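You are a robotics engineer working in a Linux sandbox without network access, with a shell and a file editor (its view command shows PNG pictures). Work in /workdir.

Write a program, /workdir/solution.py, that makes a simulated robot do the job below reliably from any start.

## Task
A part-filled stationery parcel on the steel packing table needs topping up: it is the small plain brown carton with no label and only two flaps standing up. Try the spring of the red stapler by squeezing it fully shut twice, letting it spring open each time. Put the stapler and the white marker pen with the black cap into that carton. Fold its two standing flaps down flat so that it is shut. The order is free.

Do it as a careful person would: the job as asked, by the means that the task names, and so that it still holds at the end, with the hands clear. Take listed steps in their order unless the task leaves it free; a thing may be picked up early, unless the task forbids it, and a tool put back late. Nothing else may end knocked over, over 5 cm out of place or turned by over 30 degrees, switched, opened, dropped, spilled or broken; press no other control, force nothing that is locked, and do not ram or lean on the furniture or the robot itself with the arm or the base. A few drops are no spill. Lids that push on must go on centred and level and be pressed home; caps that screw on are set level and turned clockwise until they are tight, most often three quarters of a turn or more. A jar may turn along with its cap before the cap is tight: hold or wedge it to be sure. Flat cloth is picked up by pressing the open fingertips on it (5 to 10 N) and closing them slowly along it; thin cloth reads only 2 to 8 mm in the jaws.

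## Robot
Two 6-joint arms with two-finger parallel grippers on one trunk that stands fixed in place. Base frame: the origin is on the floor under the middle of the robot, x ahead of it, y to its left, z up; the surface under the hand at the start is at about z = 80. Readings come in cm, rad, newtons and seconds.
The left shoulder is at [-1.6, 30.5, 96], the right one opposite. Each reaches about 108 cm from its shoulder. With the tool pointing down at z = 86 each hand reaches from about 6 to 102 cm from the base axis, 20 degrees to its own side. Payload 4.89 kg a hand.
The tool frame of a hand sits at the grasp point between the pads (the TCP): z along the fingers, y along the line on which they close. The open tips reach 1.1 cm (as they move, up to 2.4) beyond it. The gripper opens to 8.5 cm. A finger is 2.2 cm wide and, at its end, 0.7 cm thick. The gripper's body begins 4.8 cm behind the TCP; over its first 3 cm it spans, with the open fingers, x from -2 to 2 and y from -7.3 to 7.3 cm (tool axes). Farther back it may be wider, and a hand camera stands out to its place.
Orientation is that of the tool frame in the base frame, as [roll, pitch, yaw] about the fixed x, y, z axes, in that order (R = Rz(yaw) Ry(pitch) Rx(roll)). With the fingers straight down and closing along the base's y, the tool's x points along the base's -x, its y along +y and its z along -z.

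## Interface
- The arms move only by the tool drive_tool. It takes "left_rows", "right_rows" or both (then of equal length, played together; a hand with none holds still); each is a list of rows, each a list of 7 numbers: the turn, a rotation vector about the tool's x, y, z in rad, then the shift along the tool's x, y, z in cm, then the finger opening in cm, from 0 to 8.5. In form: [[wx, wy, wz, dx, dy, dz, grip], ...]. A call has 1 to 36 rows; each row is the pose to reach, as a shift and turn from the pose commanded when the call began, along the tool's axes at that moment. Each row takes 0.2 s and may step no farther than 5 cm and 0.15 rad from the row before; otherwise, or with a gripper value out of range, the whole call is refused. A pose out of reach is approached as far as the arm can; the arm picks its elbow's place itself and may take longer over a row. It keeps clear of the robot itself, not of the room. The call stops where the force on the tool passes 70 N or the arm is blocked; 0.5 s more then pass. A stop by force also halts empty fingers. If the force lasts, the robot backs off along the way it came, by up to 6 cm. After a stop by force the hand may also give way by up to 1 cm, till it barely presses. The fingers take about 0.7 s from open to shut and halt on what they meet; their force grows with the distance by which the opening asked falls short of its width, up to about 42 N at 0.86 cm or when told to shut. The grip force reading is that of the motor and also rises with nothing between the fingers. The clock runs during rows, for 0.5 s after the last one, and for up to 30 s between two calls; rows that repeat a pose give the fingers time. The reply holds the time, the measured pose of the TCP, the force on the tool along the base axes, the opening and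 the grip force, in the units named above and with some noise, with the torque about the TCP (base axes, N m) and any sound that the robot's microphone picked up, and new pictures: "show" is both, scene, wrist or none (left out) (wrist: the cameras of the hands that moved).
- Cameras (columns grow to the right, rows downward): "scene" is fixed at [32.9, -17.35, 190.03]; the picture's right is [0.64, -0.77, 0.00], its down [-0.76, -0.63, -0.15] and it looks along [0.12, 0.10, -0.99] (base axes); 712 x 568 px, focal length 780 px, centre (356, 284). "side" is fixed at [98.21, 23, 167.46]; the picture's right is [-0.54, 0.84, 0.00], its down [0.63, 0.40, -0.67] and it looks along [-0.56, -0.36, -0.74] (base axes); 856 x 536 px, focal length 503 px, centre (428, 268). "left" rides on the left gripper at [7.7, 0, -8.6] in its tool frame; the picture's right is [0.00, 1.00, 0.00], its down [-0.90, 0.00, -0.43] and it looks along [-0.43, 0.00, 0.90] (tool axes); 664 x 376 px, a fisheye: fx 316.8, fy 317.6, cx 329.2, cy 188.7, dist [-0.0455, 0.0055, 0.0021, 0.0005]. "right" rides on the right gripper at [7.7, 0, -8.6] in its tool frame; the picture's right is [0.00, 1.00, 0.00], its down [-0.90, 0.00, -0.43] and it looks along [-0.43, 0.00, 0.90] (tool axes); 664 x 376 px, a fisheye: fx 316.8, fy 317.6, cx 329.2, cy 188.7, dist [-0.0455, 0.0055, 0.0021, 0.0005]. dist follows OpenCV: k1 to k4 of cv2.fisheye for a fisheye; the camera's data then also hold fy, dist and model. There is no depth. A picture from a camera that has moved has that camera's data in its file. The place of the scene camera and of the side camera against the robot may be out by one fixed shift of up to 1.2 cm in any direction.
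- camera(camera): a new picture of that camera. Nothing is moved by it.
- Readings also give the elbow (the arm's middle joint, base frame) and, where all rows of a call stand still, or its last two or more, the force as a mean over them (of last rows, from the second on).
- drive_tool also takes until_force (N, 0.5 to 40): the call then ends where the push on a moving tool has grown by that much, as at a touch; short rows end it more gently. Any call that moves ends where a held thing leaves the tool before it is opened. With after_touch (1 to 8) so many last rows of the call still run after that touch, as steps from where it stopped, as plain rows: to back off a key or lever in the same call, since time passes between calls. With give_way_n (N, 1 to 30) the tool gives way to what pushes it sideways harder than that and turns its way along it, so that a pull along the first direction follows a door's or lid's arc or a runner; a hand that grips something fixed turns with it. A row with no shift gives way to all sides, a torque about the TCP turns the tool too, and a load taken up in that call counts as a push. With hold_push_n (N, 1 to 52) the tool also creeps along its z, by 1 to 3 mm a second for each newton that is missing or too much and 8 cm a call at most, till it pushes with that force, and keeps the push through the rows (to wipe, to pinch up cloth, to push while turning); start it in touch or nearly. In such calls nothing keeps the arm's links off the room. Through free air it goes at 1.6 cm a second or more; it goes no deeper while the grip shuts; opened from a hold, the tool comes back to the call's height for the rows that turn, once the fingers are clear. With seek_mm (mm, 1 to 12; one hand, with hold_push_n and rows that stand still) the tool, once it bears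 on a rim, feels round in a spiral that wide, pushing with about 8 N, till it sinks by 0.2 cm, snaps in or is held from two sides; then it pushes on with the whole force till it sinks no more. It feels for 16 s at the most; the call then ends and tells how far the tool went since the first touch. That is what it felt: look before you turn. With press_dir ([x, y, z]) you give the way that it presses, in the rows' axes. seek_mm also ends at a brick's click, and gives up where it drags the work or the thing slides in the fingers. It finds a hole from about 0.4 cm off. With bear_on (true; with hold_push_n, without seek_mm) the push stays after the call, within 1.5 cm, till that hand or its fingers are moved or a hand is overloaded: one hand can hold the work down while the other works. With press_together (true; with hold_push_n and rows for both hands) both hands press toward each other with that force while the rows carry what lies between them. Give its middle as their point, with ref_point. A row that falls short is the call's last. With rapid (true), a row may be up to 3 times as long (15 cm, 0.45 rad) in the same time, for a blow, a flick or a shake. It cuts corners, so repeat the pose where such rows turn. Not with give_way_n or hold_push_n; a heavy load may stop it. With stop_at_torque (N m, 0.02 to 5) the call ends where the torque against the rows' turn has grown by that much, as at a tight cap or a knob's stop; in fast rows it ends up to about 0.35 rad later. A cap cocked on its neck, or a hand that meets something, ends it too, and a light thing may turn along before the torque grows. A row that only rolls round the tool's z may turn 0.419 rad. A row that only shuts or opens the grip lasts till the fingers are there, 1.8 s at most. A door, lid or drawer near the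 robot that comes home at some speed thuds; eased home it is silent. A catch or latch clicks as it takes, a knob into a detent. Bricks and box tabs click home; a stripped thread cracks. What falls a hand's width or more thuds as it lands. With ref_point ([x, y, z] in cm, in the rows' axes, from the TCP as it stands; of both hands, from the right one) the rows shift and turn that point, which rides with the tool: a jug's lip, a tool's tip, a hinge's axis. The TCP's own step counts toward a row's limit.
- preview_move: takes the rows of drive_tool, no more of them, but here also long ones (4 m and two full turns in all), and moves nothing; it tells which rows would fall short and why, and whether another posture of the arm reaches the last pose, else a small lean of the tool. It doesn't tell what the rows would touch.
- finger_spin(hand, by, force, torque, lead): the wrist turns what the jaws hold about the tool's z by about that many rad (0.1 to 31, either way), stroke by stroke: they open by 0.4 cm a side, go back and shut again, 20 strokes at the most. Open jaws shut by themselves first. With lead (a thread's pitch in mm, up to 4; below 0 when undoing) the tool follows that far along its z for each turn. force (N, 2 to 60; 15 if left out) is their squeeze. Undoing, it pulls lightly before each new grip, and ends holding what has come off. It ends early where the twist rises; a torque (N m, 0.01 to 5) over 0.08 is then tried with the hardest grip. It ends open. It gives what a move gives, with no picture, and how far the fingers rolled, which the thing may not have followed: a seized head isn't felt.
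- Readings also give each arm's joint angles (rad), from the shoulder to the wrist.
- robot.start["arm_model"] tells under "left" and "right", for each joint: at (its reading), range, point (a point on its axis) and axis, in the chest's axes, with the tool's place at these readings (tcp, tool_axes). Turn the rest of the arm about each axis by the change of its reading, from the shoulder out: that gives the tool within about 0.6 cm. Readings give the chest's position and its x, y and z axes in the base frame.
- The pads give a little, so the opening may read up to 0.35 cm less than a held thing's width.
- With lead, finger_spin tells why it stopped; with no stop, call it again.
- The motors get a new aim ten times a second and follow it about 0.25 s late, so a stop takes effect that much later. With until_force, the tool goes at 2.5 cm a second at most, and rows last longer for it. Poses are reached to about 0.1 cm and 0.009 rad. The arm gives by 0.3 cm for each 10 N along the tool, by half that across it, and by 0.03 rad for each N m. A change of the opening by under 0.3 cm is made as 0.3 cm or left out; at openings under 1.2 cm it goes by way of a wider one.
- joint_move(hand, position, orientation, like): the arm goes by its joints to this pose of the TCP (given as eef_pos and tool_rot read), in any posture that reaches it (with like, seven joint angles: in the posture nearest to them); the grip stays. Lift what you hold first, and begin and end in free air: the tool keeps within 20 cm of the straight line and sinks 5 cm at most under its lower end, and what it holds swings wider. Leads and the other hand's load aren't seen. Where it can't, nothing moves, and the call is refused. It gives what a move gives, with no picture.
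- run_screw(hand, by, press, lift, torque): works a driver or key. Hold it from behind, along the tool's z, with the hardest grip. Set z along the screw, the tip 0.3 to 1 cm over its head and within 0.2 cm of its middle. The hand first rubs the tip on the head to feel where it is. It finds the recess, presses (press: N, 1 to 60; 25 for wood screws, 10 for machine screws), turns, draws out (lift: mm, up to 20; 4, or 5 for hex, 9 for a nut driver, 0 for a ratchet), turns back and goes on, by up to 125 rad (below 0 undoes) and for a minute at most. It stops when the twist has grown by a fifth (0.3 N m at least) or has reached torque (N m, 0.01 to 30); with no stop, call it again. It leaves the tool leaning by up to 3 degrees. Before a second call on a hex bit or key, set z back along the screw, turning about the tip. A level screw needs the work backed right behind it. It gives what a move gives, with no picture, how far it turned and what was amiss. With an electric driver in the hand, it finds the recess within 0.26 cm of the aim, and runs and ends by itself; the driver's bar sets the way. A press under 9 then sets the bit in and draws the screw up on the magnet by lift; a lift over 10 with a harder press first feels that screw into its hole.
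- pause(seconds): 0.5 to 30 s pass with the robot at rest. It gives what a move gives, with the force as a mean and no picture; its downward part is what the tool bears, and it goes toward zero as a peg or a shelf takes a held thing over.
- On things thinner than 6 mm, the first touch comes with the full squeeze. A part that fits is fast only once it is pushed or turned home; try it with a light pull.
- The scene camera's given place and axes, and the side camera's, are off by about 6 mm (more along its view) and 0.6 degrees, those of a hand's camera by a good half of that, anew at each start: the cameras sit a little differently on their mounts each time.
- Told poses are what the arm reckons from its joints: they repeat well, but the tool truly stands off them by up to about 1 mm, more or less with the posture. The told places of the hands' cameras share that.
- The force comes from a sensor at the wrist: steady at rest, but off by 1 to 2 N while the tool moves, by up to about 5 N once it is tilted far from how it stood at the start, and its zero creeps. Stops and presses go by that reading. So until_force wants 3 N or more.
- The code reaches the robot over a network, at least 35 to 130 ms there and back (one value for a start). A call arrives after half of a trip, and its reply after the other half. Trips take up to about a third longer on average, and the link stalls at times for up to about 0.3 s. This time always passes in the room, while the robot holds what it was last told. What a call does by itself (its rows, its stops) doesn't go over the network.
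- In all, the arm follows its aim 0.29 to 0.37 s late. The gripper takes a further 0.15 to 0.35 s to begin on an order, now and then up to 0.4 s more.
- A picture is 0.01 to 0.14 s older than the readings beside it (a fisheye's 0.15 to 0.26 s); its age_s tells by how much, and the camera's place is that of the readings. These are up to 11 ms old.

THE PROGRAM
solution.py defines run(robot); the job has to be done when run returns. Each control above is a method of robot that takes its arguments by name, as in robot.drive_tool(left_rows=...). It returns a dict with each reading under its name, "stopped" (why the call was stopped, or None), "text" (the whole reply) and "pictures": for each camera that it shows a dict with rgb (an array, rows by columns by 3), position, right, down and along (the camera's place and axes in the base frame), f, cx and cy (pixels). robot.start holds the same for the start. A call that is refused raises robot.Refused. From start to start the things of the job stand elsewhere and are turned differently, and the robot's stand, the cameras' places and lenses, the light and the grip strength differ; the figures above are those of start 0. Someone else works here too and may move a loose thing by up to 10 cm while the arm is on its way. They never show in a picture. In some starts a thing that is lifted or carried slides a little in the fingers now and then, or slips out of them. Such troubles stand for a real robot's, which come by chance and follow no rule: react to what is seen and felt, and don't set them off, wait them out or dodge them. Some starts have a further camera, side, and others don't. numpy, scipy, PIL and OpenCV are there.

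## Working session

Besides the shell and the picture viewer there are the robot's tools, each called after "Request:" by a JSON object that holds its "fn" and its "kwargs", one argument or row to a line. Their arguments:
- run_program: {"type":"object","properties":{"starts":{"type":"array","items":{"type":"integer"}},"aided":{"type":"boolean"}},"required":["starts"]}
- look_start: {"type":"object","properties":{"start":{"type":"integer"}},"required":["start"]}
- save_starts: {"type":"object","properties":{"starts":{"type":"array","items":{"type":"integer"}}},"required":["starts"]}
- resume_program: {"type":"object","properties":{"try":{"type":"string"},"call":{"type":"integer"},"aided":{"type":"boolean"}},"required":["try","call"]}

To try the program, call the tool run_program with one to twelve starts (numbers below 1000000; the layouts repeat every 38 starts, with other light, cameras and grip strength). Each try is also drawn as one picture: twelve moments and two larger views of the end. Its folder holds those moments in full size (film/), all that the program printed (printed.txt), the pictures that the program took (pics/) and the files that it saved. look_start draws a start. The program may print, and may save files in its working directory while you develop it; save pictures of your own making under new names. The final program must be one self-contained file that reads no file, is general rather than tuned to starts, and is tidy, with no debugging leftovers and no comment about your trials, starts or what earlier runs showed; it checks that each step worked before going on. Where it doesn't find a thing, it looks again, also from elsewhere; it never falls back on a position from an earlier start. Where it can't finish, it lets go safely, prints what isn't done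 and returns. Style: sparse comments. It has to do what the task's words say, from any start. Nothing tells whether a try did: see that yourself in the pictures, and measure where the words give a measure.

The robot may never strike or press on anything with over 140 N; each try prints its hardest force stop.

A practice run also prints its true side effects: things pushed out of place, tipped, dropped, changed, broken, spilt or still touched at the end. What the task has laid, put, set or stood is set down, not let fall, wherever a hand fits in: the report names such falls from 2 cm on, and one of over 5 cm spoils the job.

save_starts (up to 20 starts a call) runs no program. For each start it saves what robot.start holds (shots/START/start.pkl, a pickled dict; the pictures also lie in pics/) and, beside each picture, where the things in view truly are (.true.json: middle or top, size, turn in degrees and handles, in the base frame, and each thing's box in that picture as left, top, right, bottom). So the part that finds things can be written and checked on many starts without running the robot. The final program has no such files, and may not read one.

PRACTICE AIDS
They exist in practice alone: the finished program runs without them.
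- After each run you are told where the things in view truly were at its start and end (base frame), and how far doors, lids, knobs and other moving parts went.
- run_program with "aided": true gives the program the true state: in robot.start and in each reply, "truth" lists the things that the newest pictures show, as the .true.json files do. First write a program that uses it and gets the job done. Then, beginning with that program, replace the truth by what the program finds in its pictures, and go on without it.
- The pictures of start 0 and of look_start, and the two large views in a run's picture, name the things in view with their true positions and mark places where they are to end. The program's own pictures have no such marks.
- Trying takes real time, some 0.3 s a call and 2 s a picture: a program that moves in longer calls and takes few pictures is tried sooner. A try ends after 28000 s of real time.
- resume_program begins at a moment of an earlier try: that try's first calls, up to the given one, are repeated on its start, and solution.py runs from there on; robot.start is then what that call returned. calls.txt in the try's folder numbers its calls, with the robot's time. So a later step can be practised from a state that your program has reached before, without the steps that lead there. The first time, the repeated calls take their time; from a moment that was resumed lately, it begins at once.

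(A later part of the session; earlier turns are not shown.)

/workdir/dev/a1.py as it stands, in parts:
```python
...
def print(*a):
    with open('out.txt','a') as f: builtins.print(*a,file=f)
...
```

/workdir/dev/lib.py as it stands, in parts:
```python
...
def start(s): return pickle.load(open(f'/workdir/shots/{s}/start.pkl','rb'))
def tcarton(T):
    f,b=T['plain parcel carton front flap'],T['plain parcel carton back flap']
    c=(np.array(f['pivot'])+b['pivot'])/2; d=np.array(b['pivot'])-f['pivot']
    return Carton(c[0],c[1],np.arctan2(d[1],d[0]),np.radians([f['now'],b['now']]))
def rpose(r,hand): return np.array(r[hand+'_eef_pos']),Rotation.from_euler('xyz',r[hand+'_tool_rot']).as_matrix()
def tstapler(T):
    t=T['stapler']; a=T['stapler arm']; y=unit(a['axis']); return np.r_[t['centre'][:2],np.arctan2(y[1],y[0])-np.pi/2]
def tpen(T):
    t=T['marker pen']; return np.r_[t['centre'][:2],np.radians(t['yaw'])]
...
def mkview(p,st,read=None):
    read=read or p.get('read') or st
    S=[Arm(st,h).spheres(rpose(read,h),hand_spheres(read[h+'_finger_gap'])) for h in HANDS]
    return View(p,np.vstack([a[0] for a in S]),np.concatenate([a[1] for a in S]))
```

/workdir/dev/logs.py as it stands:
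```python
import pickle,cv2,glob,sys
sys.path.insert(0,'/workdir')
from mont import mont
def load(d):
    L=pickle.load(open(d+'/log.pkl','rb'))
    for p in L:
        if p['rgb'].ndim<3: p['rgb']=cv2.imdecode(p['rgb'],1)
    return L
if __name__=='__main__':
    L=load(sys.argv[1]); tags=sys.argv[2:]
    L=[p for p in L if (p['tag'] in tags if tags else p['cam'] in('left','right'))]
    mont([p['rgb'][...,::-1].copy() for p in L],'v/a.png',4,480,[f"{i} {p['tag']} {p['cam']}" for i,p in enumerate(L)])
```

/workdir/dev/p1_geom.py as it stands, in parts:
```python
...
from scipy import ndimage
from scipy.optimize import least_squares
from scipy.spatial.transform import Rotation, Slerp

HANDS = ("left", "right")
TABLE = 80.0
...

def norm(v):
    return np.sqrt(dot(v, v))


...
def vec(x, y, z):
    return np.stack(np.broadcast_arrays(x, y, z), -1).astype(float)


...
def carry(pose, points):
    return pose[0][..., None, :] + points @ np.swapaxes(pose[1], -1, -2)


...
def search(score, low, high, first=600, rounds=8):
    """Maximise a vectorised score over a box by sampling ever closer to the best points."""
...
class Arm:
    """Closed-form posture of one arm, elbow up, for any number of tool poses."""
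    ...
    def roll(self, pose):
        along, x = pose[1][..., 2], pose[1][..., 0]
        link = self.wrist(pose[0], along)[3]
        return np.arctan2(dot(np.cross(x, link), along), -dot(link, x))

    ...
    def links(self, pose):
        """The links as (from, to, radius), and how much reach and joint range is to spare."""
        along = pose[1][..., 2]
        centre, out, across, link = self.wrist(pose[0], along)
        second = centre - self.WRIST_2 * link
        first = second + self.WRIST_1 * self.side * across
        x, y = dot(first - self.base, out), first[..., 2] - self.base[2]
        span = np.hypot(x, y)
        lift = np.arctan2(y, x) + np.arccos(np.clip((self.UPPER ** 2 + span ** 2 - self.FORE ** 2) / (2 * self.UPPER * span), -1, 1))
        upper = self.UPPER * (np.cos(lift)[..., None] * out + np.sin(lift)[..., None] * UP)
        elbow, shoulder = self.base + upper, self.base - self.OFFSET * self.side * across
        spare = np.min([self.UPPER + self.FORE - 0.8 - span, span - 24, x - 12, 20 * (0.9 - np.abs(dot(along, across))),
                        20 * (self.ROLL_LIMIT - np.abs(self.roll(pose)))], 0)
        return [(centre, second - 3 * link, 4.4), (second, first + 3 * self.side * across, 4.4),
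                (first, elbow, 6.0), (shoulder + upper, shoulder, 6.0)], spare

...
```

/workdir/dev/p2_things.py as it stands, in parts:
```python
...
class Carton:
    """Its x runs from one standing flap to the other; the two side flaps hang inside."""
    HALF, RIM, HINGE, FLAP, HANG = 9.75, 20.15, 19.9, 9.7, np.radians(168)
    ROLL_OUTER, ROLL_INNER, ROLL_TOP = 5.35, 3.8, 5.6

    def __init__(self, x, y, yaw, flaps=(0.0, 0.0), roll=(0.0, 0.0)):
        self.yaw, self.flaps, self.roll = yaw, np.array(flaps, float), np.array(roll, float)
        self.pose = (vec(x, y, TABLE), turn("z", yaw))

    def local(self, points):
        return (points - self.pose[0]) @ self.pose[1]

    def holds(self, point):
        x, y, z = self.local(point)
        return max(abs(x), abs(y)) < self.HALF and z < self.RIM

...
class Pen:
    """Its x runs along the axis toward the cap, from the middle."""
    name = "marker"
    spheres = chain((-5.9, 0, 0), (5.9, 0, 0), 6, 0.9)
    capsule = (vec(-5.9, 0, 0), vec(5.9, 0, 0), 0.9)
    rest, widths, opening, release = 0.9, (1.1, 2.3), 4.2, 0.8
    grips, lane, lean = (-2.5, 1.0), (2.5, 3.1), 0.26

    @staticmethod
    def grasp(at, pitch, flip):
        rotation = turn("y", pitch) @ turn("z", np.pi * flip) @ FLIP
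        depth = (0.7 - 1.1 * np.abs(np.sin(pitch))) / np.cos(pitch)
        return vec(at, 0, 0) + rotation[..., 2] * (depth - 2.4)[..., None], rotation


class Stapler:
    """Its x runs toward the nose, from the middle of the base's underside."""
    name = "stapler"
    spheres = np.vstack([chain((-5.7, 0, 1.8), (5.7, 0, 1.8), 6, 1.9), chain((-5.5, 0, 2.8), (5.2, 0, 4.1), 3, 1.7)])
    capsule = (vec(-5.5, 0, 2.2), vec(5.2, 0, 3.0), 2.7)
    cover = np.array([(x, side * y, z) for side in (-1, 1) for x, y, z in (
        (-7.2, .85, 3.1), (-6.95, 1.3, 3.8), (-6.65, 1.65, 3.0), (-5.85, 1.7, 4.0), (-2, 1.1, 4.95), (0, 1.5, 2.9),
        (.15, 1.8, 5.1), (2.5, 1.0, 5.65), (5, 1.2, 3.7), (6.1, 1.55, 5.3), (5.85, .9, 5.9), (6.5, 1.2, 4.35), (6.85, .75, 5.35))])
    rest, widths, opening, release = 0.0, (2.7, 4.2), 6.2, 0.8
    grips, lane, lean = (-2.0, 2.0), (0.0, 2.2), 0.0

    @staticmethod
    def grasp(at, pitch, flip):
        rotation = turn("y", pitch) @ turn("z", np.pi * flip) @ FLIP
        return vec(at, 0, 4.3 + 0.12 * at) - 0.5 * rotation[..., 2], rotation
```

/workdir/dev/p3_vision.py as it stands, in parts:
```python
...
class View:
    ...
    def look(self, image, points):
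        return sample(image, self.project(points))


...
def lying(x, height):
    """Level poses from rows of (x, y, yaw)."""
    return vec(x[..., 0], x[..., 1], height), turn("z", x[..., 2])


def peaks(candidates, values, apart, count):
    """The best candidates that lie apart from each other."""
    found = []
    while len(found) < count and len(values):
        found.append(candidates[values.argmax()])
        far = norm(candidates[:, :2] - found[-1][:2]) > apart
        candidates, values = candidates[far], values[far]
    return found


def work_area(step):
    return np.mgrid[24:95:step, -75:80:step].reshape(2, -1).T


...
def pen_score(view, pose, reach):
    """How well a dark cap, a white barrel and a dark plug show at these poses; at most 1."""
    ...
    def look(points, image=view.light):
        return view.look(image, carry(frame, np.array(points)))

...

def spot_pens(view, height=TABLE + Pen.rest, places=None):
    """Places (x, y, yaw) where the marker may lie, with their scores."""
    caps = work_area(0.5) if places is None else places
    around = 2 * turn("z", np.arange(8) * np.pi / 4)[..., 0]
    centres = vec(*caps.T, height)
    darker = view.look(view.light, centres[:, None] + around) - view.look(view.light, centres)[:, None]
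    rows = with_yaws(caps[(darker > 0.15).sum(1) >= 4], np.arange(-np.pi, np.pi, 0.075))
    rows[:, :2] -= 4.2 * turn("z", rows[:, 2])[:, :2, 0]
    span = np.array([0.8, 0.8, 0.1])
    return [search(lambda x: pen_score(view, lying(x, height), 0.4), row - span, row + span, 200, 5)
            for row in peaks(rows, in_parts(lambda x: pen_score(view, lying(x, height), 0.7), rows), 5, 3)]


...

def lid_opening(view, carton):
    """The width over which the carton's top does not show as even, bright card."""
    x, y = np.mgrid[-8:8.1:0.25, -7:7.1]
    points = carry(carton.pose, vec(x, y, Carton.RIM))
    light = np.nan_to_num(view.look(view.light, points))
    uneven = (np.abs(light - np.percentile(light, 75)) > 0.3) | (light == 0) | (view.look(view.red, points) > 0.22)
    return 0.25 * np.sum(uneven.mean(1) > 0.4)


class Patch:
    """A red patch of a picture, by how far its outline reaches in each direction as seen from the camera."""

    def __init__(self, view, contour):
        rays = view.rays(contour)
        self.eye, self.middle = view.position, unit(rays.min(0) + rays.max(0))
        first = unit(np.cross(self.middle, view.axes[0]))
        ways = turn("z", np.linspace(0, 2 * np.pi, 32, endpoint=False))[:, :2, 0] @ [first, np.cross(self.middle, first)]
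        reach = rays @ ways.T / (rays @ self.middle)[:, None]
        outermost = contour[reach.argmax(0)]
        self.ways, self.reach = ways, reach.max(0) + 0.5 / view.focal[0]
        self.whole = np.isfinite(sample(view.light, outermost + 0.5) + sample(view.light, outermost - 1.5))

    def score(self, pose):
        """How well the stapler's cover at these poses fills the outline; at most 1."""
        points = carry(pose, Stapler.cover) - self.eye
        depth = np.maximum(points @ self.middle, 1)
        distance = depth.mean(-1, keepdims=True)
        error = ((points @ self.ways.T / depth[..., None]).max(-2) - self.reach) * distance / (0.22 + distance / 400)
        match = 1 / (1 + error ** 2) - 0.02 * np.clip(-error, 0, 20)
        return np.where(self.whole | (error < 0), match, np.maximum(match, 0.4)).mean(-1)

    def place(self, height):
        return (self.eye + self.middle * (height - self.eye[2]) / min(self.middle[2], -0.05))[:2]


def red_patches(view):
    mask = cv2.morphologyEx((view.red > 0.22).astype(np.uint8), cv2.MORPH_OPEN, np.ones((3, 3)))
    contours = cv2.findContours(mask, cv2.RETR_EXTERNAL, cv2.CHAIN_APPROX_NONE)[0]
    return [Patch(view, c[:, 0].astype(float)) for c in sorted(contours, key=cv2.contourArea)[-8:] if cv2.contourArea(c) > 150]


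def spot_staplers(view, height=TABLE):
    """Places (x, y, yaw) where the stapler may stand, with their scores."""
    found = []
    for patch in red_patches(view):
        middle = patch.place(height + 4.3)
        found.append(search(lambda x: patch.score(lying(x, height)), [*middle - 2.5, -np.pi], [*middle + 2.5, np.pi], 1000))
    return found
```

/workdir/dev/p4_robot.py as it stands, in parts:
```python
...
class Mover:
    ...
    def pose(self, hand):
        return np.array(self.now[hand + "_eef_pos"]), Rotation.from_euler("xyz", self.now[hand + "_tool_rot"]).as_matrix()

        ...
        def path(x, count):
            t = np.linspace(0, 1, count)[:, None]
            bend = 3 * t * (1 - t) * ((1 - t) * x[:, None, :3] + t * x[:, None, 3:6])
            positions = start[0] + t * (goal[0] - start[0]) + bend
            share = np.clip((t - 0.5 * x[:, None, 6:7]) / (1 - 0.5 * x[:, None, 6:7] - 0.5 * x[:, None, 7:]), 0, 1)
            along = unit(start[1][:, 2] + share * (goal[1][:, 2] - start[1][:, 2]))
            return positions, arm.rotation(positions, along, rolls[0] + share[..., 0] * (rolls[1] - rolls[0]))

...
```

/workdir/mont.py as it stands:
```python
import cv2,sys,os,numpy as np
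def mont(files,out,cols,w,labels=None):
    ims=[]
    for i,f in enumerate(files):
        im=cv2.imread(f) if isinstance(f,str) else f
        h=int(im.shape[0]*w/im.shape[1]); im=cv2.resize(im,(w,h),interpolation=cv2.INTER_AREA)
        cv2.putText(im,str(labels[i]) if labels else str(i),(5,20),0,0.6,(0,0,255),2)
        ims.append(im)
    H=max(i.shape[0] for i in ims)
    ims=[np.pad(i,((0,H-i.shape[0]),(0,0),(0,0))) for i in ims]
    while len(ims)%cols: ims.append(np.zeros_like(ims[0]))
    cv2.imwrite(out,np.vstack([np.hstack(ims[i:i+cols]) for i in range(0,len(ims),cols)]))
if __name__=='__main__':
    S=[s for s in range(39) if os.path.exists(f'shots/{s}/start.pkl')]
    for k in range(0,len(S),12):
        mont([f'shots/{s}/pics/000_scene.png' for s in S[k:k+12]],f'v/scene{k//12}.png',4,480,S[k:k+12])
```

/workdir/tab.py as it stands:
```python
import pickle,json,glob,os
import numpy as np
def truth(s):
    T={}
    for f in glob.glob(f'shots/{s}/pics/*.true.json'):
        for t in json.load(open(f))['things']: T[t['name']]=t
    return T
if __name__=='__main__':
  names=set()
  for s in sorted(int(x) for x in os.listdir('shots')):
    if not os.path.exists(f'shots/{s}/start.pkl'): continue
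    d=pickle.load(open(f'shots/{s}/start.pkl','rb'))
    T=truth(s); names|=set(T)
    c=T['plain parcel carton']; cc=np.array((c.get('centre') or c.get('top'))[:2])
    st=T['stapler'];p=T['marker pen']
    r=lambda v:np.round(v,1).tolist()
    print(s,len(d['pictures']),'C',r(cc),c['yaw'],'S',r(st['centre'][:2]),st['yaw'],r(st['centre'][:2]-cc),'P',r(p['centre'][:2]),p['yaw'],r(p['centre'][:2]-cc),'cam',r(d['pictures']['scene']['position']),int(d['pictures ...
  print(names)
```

```bash
cd /workdir; python3 - <<'E'
import sys; sys.path.insert(0,'/workdir/dev')
from lib import *
for s in (26,0,16):
  st=start(s)
  for h in HANDS:
    m=st['arm_model'][h]; a=Arm(st,h); p=rpose(st,h)
    print(s,h,np.array(m['at']),np.array(m['range']).ravel() if s==26 else '',a.roll(p),p[0],np.array(st[h+'_joint angles']))
E
grep "(30, 10)" runs/007_start26/out.txt | head -1; grep -n "preview" runs/007_start26/calls.txt | sed -n '29,32p' | cut -c1-300
```

```text
26 left [-0.14 -0.25  0.    1.53  1.28  1.57 -0.14] [-2.97  2.97 -1.66  1.95  0.    0.    0.03  2.86 -1.15  4.76 -2.97  2.97 -3.05  3.05] 0.14256897127130386 [ 44.57  34.01 124.21] [-0.14 -0.25  0.    1.53  1.28  1.57 -0.14]
26 right [0.43 0.05 0.   1.4  1.44 1.57 0.43] [-2.97  2.97 -1.66  1.95  0.    0.    0.03  2.86 -1.15  4.76 -2.97  2.97 -3.05  3.05] 0.4296275648729299 [ 46.67  -8.64 119.29] [0.43 0.05 0.   1.4  1.44 1.57 0.43]
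0 left [ 0.58 -0.01  0.    1.37  1.36  1.57  0.58]  -0.5835542692426202 [ 38.53   4.47 122.54] [ 0.58 -0.01  0.    1.37  1.36  1.57  0.58]
0 right [-0.06 -0.35  0.    1.42  1.07  1.57 -0.06]  -0.05781777347193065 [ 36.42 -30.35 130.6 ] [-0.06 -0.35  0.    1.42  1.07  1.57 -0.06]
16 left [0.68 0.09 0.   1.35 1.44 1.57 0.68]  -0.6764168639576269 [ 38.76  -1.47 119.33] [0.68 0.09 0.   1.35 1.44 1.57 0.68]
16 right [-0.52 -0.35  0.    1.47  1.13  1.57 -0.52]  -0.5221908810516911 [ 39.59 -45.86 128.61] [-0.52 -0.35  0.    1.47  1.13  1.57 -0.52]
83 (30, 10) spare 1.0 span 29.9 every row is in reach || left hand would fall short: row 8 (row 8: joint 6 at its end (1 is at the shoulder); short by 0.5 cm and 0.314 rad; another posture of the arm reaches the last 
29:29 2.9 s preview_move
30:30 2.9 s preview_move
31:31 3.0 s preview_move
32:32 3.1 s preview_move
```

```bash
cd /workdir; python3 - <<'E'
s=open('dev/p1_geom.py').read()
s=s.replace("span - 24, x - 12,","span - 16, x - 6,")
open('dev/p1_geom.py','w').write(s)

s=open('dev/p2_things.py').read()
s=s.replace('''    grips, lane, lean = (-2.5, 1.0), (2.5, 3.1), 0.26
''','''    grips, lane, lean = 3.0, (2.5, 3.1), 0.4
    faint, clear, packed = 0.42, 0.54, 0.33
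''')
s=s.replace('''    grips, lane, lean = (-2.0, 2.0), (0.0, 2.2), 0.0
''','''    grips, lane, lean = 2.0, (0.0, 2.2), 0.0
    faint, clear, packed = 0.45, 0.62, 0.25
    PRESS_AT, TOUCHED, SHUT = 4.2, 7.8, 7.2
''')
s=s.replace("rest, widths, opening, release = 0.9, (1.1, 2.3), 4.2, 0.8","rest, widths, opening = 0.9, (1.1, 2.3), 4.4").replace("rest, widths, opening, release = 0.0, (2.7, 4.2), 6.2, 0.8","rest, widths, opening = 0.0, (2.7, 4.2), 6.2")
open('dev/p2_things.py','w').write(s)

s=open('dev/p3_vision.py').read()
s=s.replace('''def peaks(''','''def row_of(pose):
    return np.array([*pose[0][:2], np.arctan2(pose[1][1, 0], pose[1][0, 0])])


def peaks(''')
s=s.replace('''def spot_pens(view, height=TABLE + Pen.rest, places=None):
    """Places (x, y, yaw) where the marker may lie, with their scores."""
    caps = work_area(0.5) if places is None else places
''','''def spot_pens(view):
    """Places (x, y, yaw) where the marker may lie, with their scores."""
    caps, height = work_area(0.5), TABLE + Pen.rest
''')
s=s.replace("np.mgrid[24:95:step, -75:80:step]","np.mgrid[18:95:step, -75:80:step]")
a=s.index('def lid_opening'); b=s.index('class Patch')
lid=s[a:b]; s=s[:a]+s[b:]
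s+='''

def packed_stapler(view, carton):
    height = TABLE + Carton.ROLL_TOP
    found = [(lying(x, height), value) for x, value in spot_staplers(view, height)]
    return max([item for item in found if carton.holds(item[0][0])], key=second, default=(None, 0))


def spot(view, thing):
    """The places where a thing may be, the likeliest first."""
    found = {Carton: spot_cartons, Pen: spot_pens, Stapler: spot_staplers}[thing](view)
    return [x for x, value in sorted(found, key=second, reverse=True) if value > thing.faint]


def refit(view, thing, guess):
    """The best place (x, y, yaw) of a thing on the table close to the guess, and its score."""
    patches, span = red_patches(view), np.array([2.0, 2.0, 0.2])

    def score(x):
        if thing is Pen:
            return pen_score(view, lying(x, TABLE + Pen.rest), 0.4)
        return np.max([np.zeros(len(x))] + [patch.score(lying(x, TABLE)) for patch in patches], 0)

    return search(score, guess - span, guess + span, 2000)


def packed(view, thing, carton):
    return (packed_pen if thing is Pen else packed_stapler)(view, carton)


'''+lid+'''class Clutter:
    """The room that other cardboard may take: upright columns that no camera has seen through."""
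    STEP, CORNER, TALLEST = 2.5, vec(15, -100, TABLE + 1.5), TABLE + 42

    def __init__(self):
        self.grid = self.CORNER + self.STEP * np.moveaxis(np.indices((42, 80, 24)), 0, -1)
        self.free = (self.grid[..., 2] > self.TALLEST) | (self.grid[..., 0] < 22)
        self.card = np.zeros_like(self.free)
        self.field = np.full(self.free.shape, 99.0)

    def add(self, view):
        card = ((view.brown > 0.35) & (view.red < 0.1)).astype(np.float32)
        near = cv2.dilate(card, np.ones((2 * int(0.018 * view.focal[0]) + 1,) * 2))
        near[view.hidden] = np.nan
        self.card |= view.look(card, self.grid) > 0.5
        self.free |= view.look(near, self.grid) < 0.5

    def update(self, carton):
        solid = np.logical_and.accumulate(~self.free, -1) & self.card
        if carton:
            solid &= np.abs(carton.local(self.grid)[..., :2]).max(-1) > Carton.HALF + 7
        if solid.any():
            self.field = self.STEP * (ndimage.distance_transform_edt(~solid) - ndimage.distance_transform_edt(solid))

    def distance(self, points):
        cells = np.moveaxis((points - self.CORNER) / self.STEP, -1, 0)
        return ndimage.map_coordinates(self.field, cells, order=1, mode="nearest") - self.STEP / 2
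'''
open('dev/p3_vision.py','w').write(s)
s=open('dev/p2_things.py').read()
s=s.replace('''    ROLL_OUTER, ROLL_INNER, ROLL_TOP = 5.35, 3.8, 5.6
''','''    ROLL_OUTER, ROLL_INNER, ROLL_TOP = 5.35, 3.8, 5.6
    name, faint = "carton", 0.6
''')
open('dev/p2_things.py','w').write(s)
s=open('dev/p1_geom.py').read()
s=s.replace('''def norm(v):''','''def second(pair):
    return pair[1]


def norm(v):''').replace("from scipy.optimize import least_squares\n","")
s=s.replace("second = centre - self.WRIST_2 * link\n        first = second + ","middle = centre - self.WRIST_2 * link\n        first = middle + ").replace("[(centre, second - 3 * link, 4.4), (second, first","[(centre, middle - 3 * link, 4.4), (middle, first")
open('dev/p1_geom.py','w').write(s)
E
cat > dev/v11.py <<'E'
import sys,time; sys.path.insert(0,'/workdir/dev')
from lib import *
ims=[]
for s in (1,16,26,36,37,0):
    r=f'runs/006_start{s}' if s else 'runs/005_start0'; st=start(s); A=load(r); c=tcarton(A[0]['truth'])
    for stage in (0,1):
        C=Clutter(); t0=time.time()
        for n,p in st['pictures'].items():
            if n!='side': C.add(mkview(p,st))
        if stage:
            for p in A:
                if p['tag'] in('carton','pre'): C.add(mkview(p,st))
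        C.update(c if stage else None)
        H=(C.field<0).sum(-1)*2.5
        im=cv2.applyColorMap(np.clip(H*6,0,255).astype(np.uint8),cv2.COLORMAP_JET); im=cv2.resize(im,None,fx=5,fy=5,interpolation=0)
        px=lambda p:(int((p[1]+100)*2+2),int((p[0]-15)*2+2))
        for cc,h in(((44,19,20),(19,19,22)),((-2,-47,15),(13,10,16)),((0,0,0),(9.75,9.75,0))):
            Q=carry(c.pose,np.array(cc)+np.array([(-1,-1,0),(1,-1,0),(1,1,0),(-1,1,0)])*h); cv2.polylines(im,[np.array([px(q) for q in Q])],True,(255,255,255))
        for t in (tpen(A[0]['truth']),tstapler(A[0]['truth'])): cv2.circle(im,px(t),4,(255,255,255),1)
        ims.append(im[::-1,::-1].copy())
print(time.time()-t0)
mont(ims,'v/a.png',4,360)
E
python3 dev/v11.py
```

```text
0.11535000801086426
```

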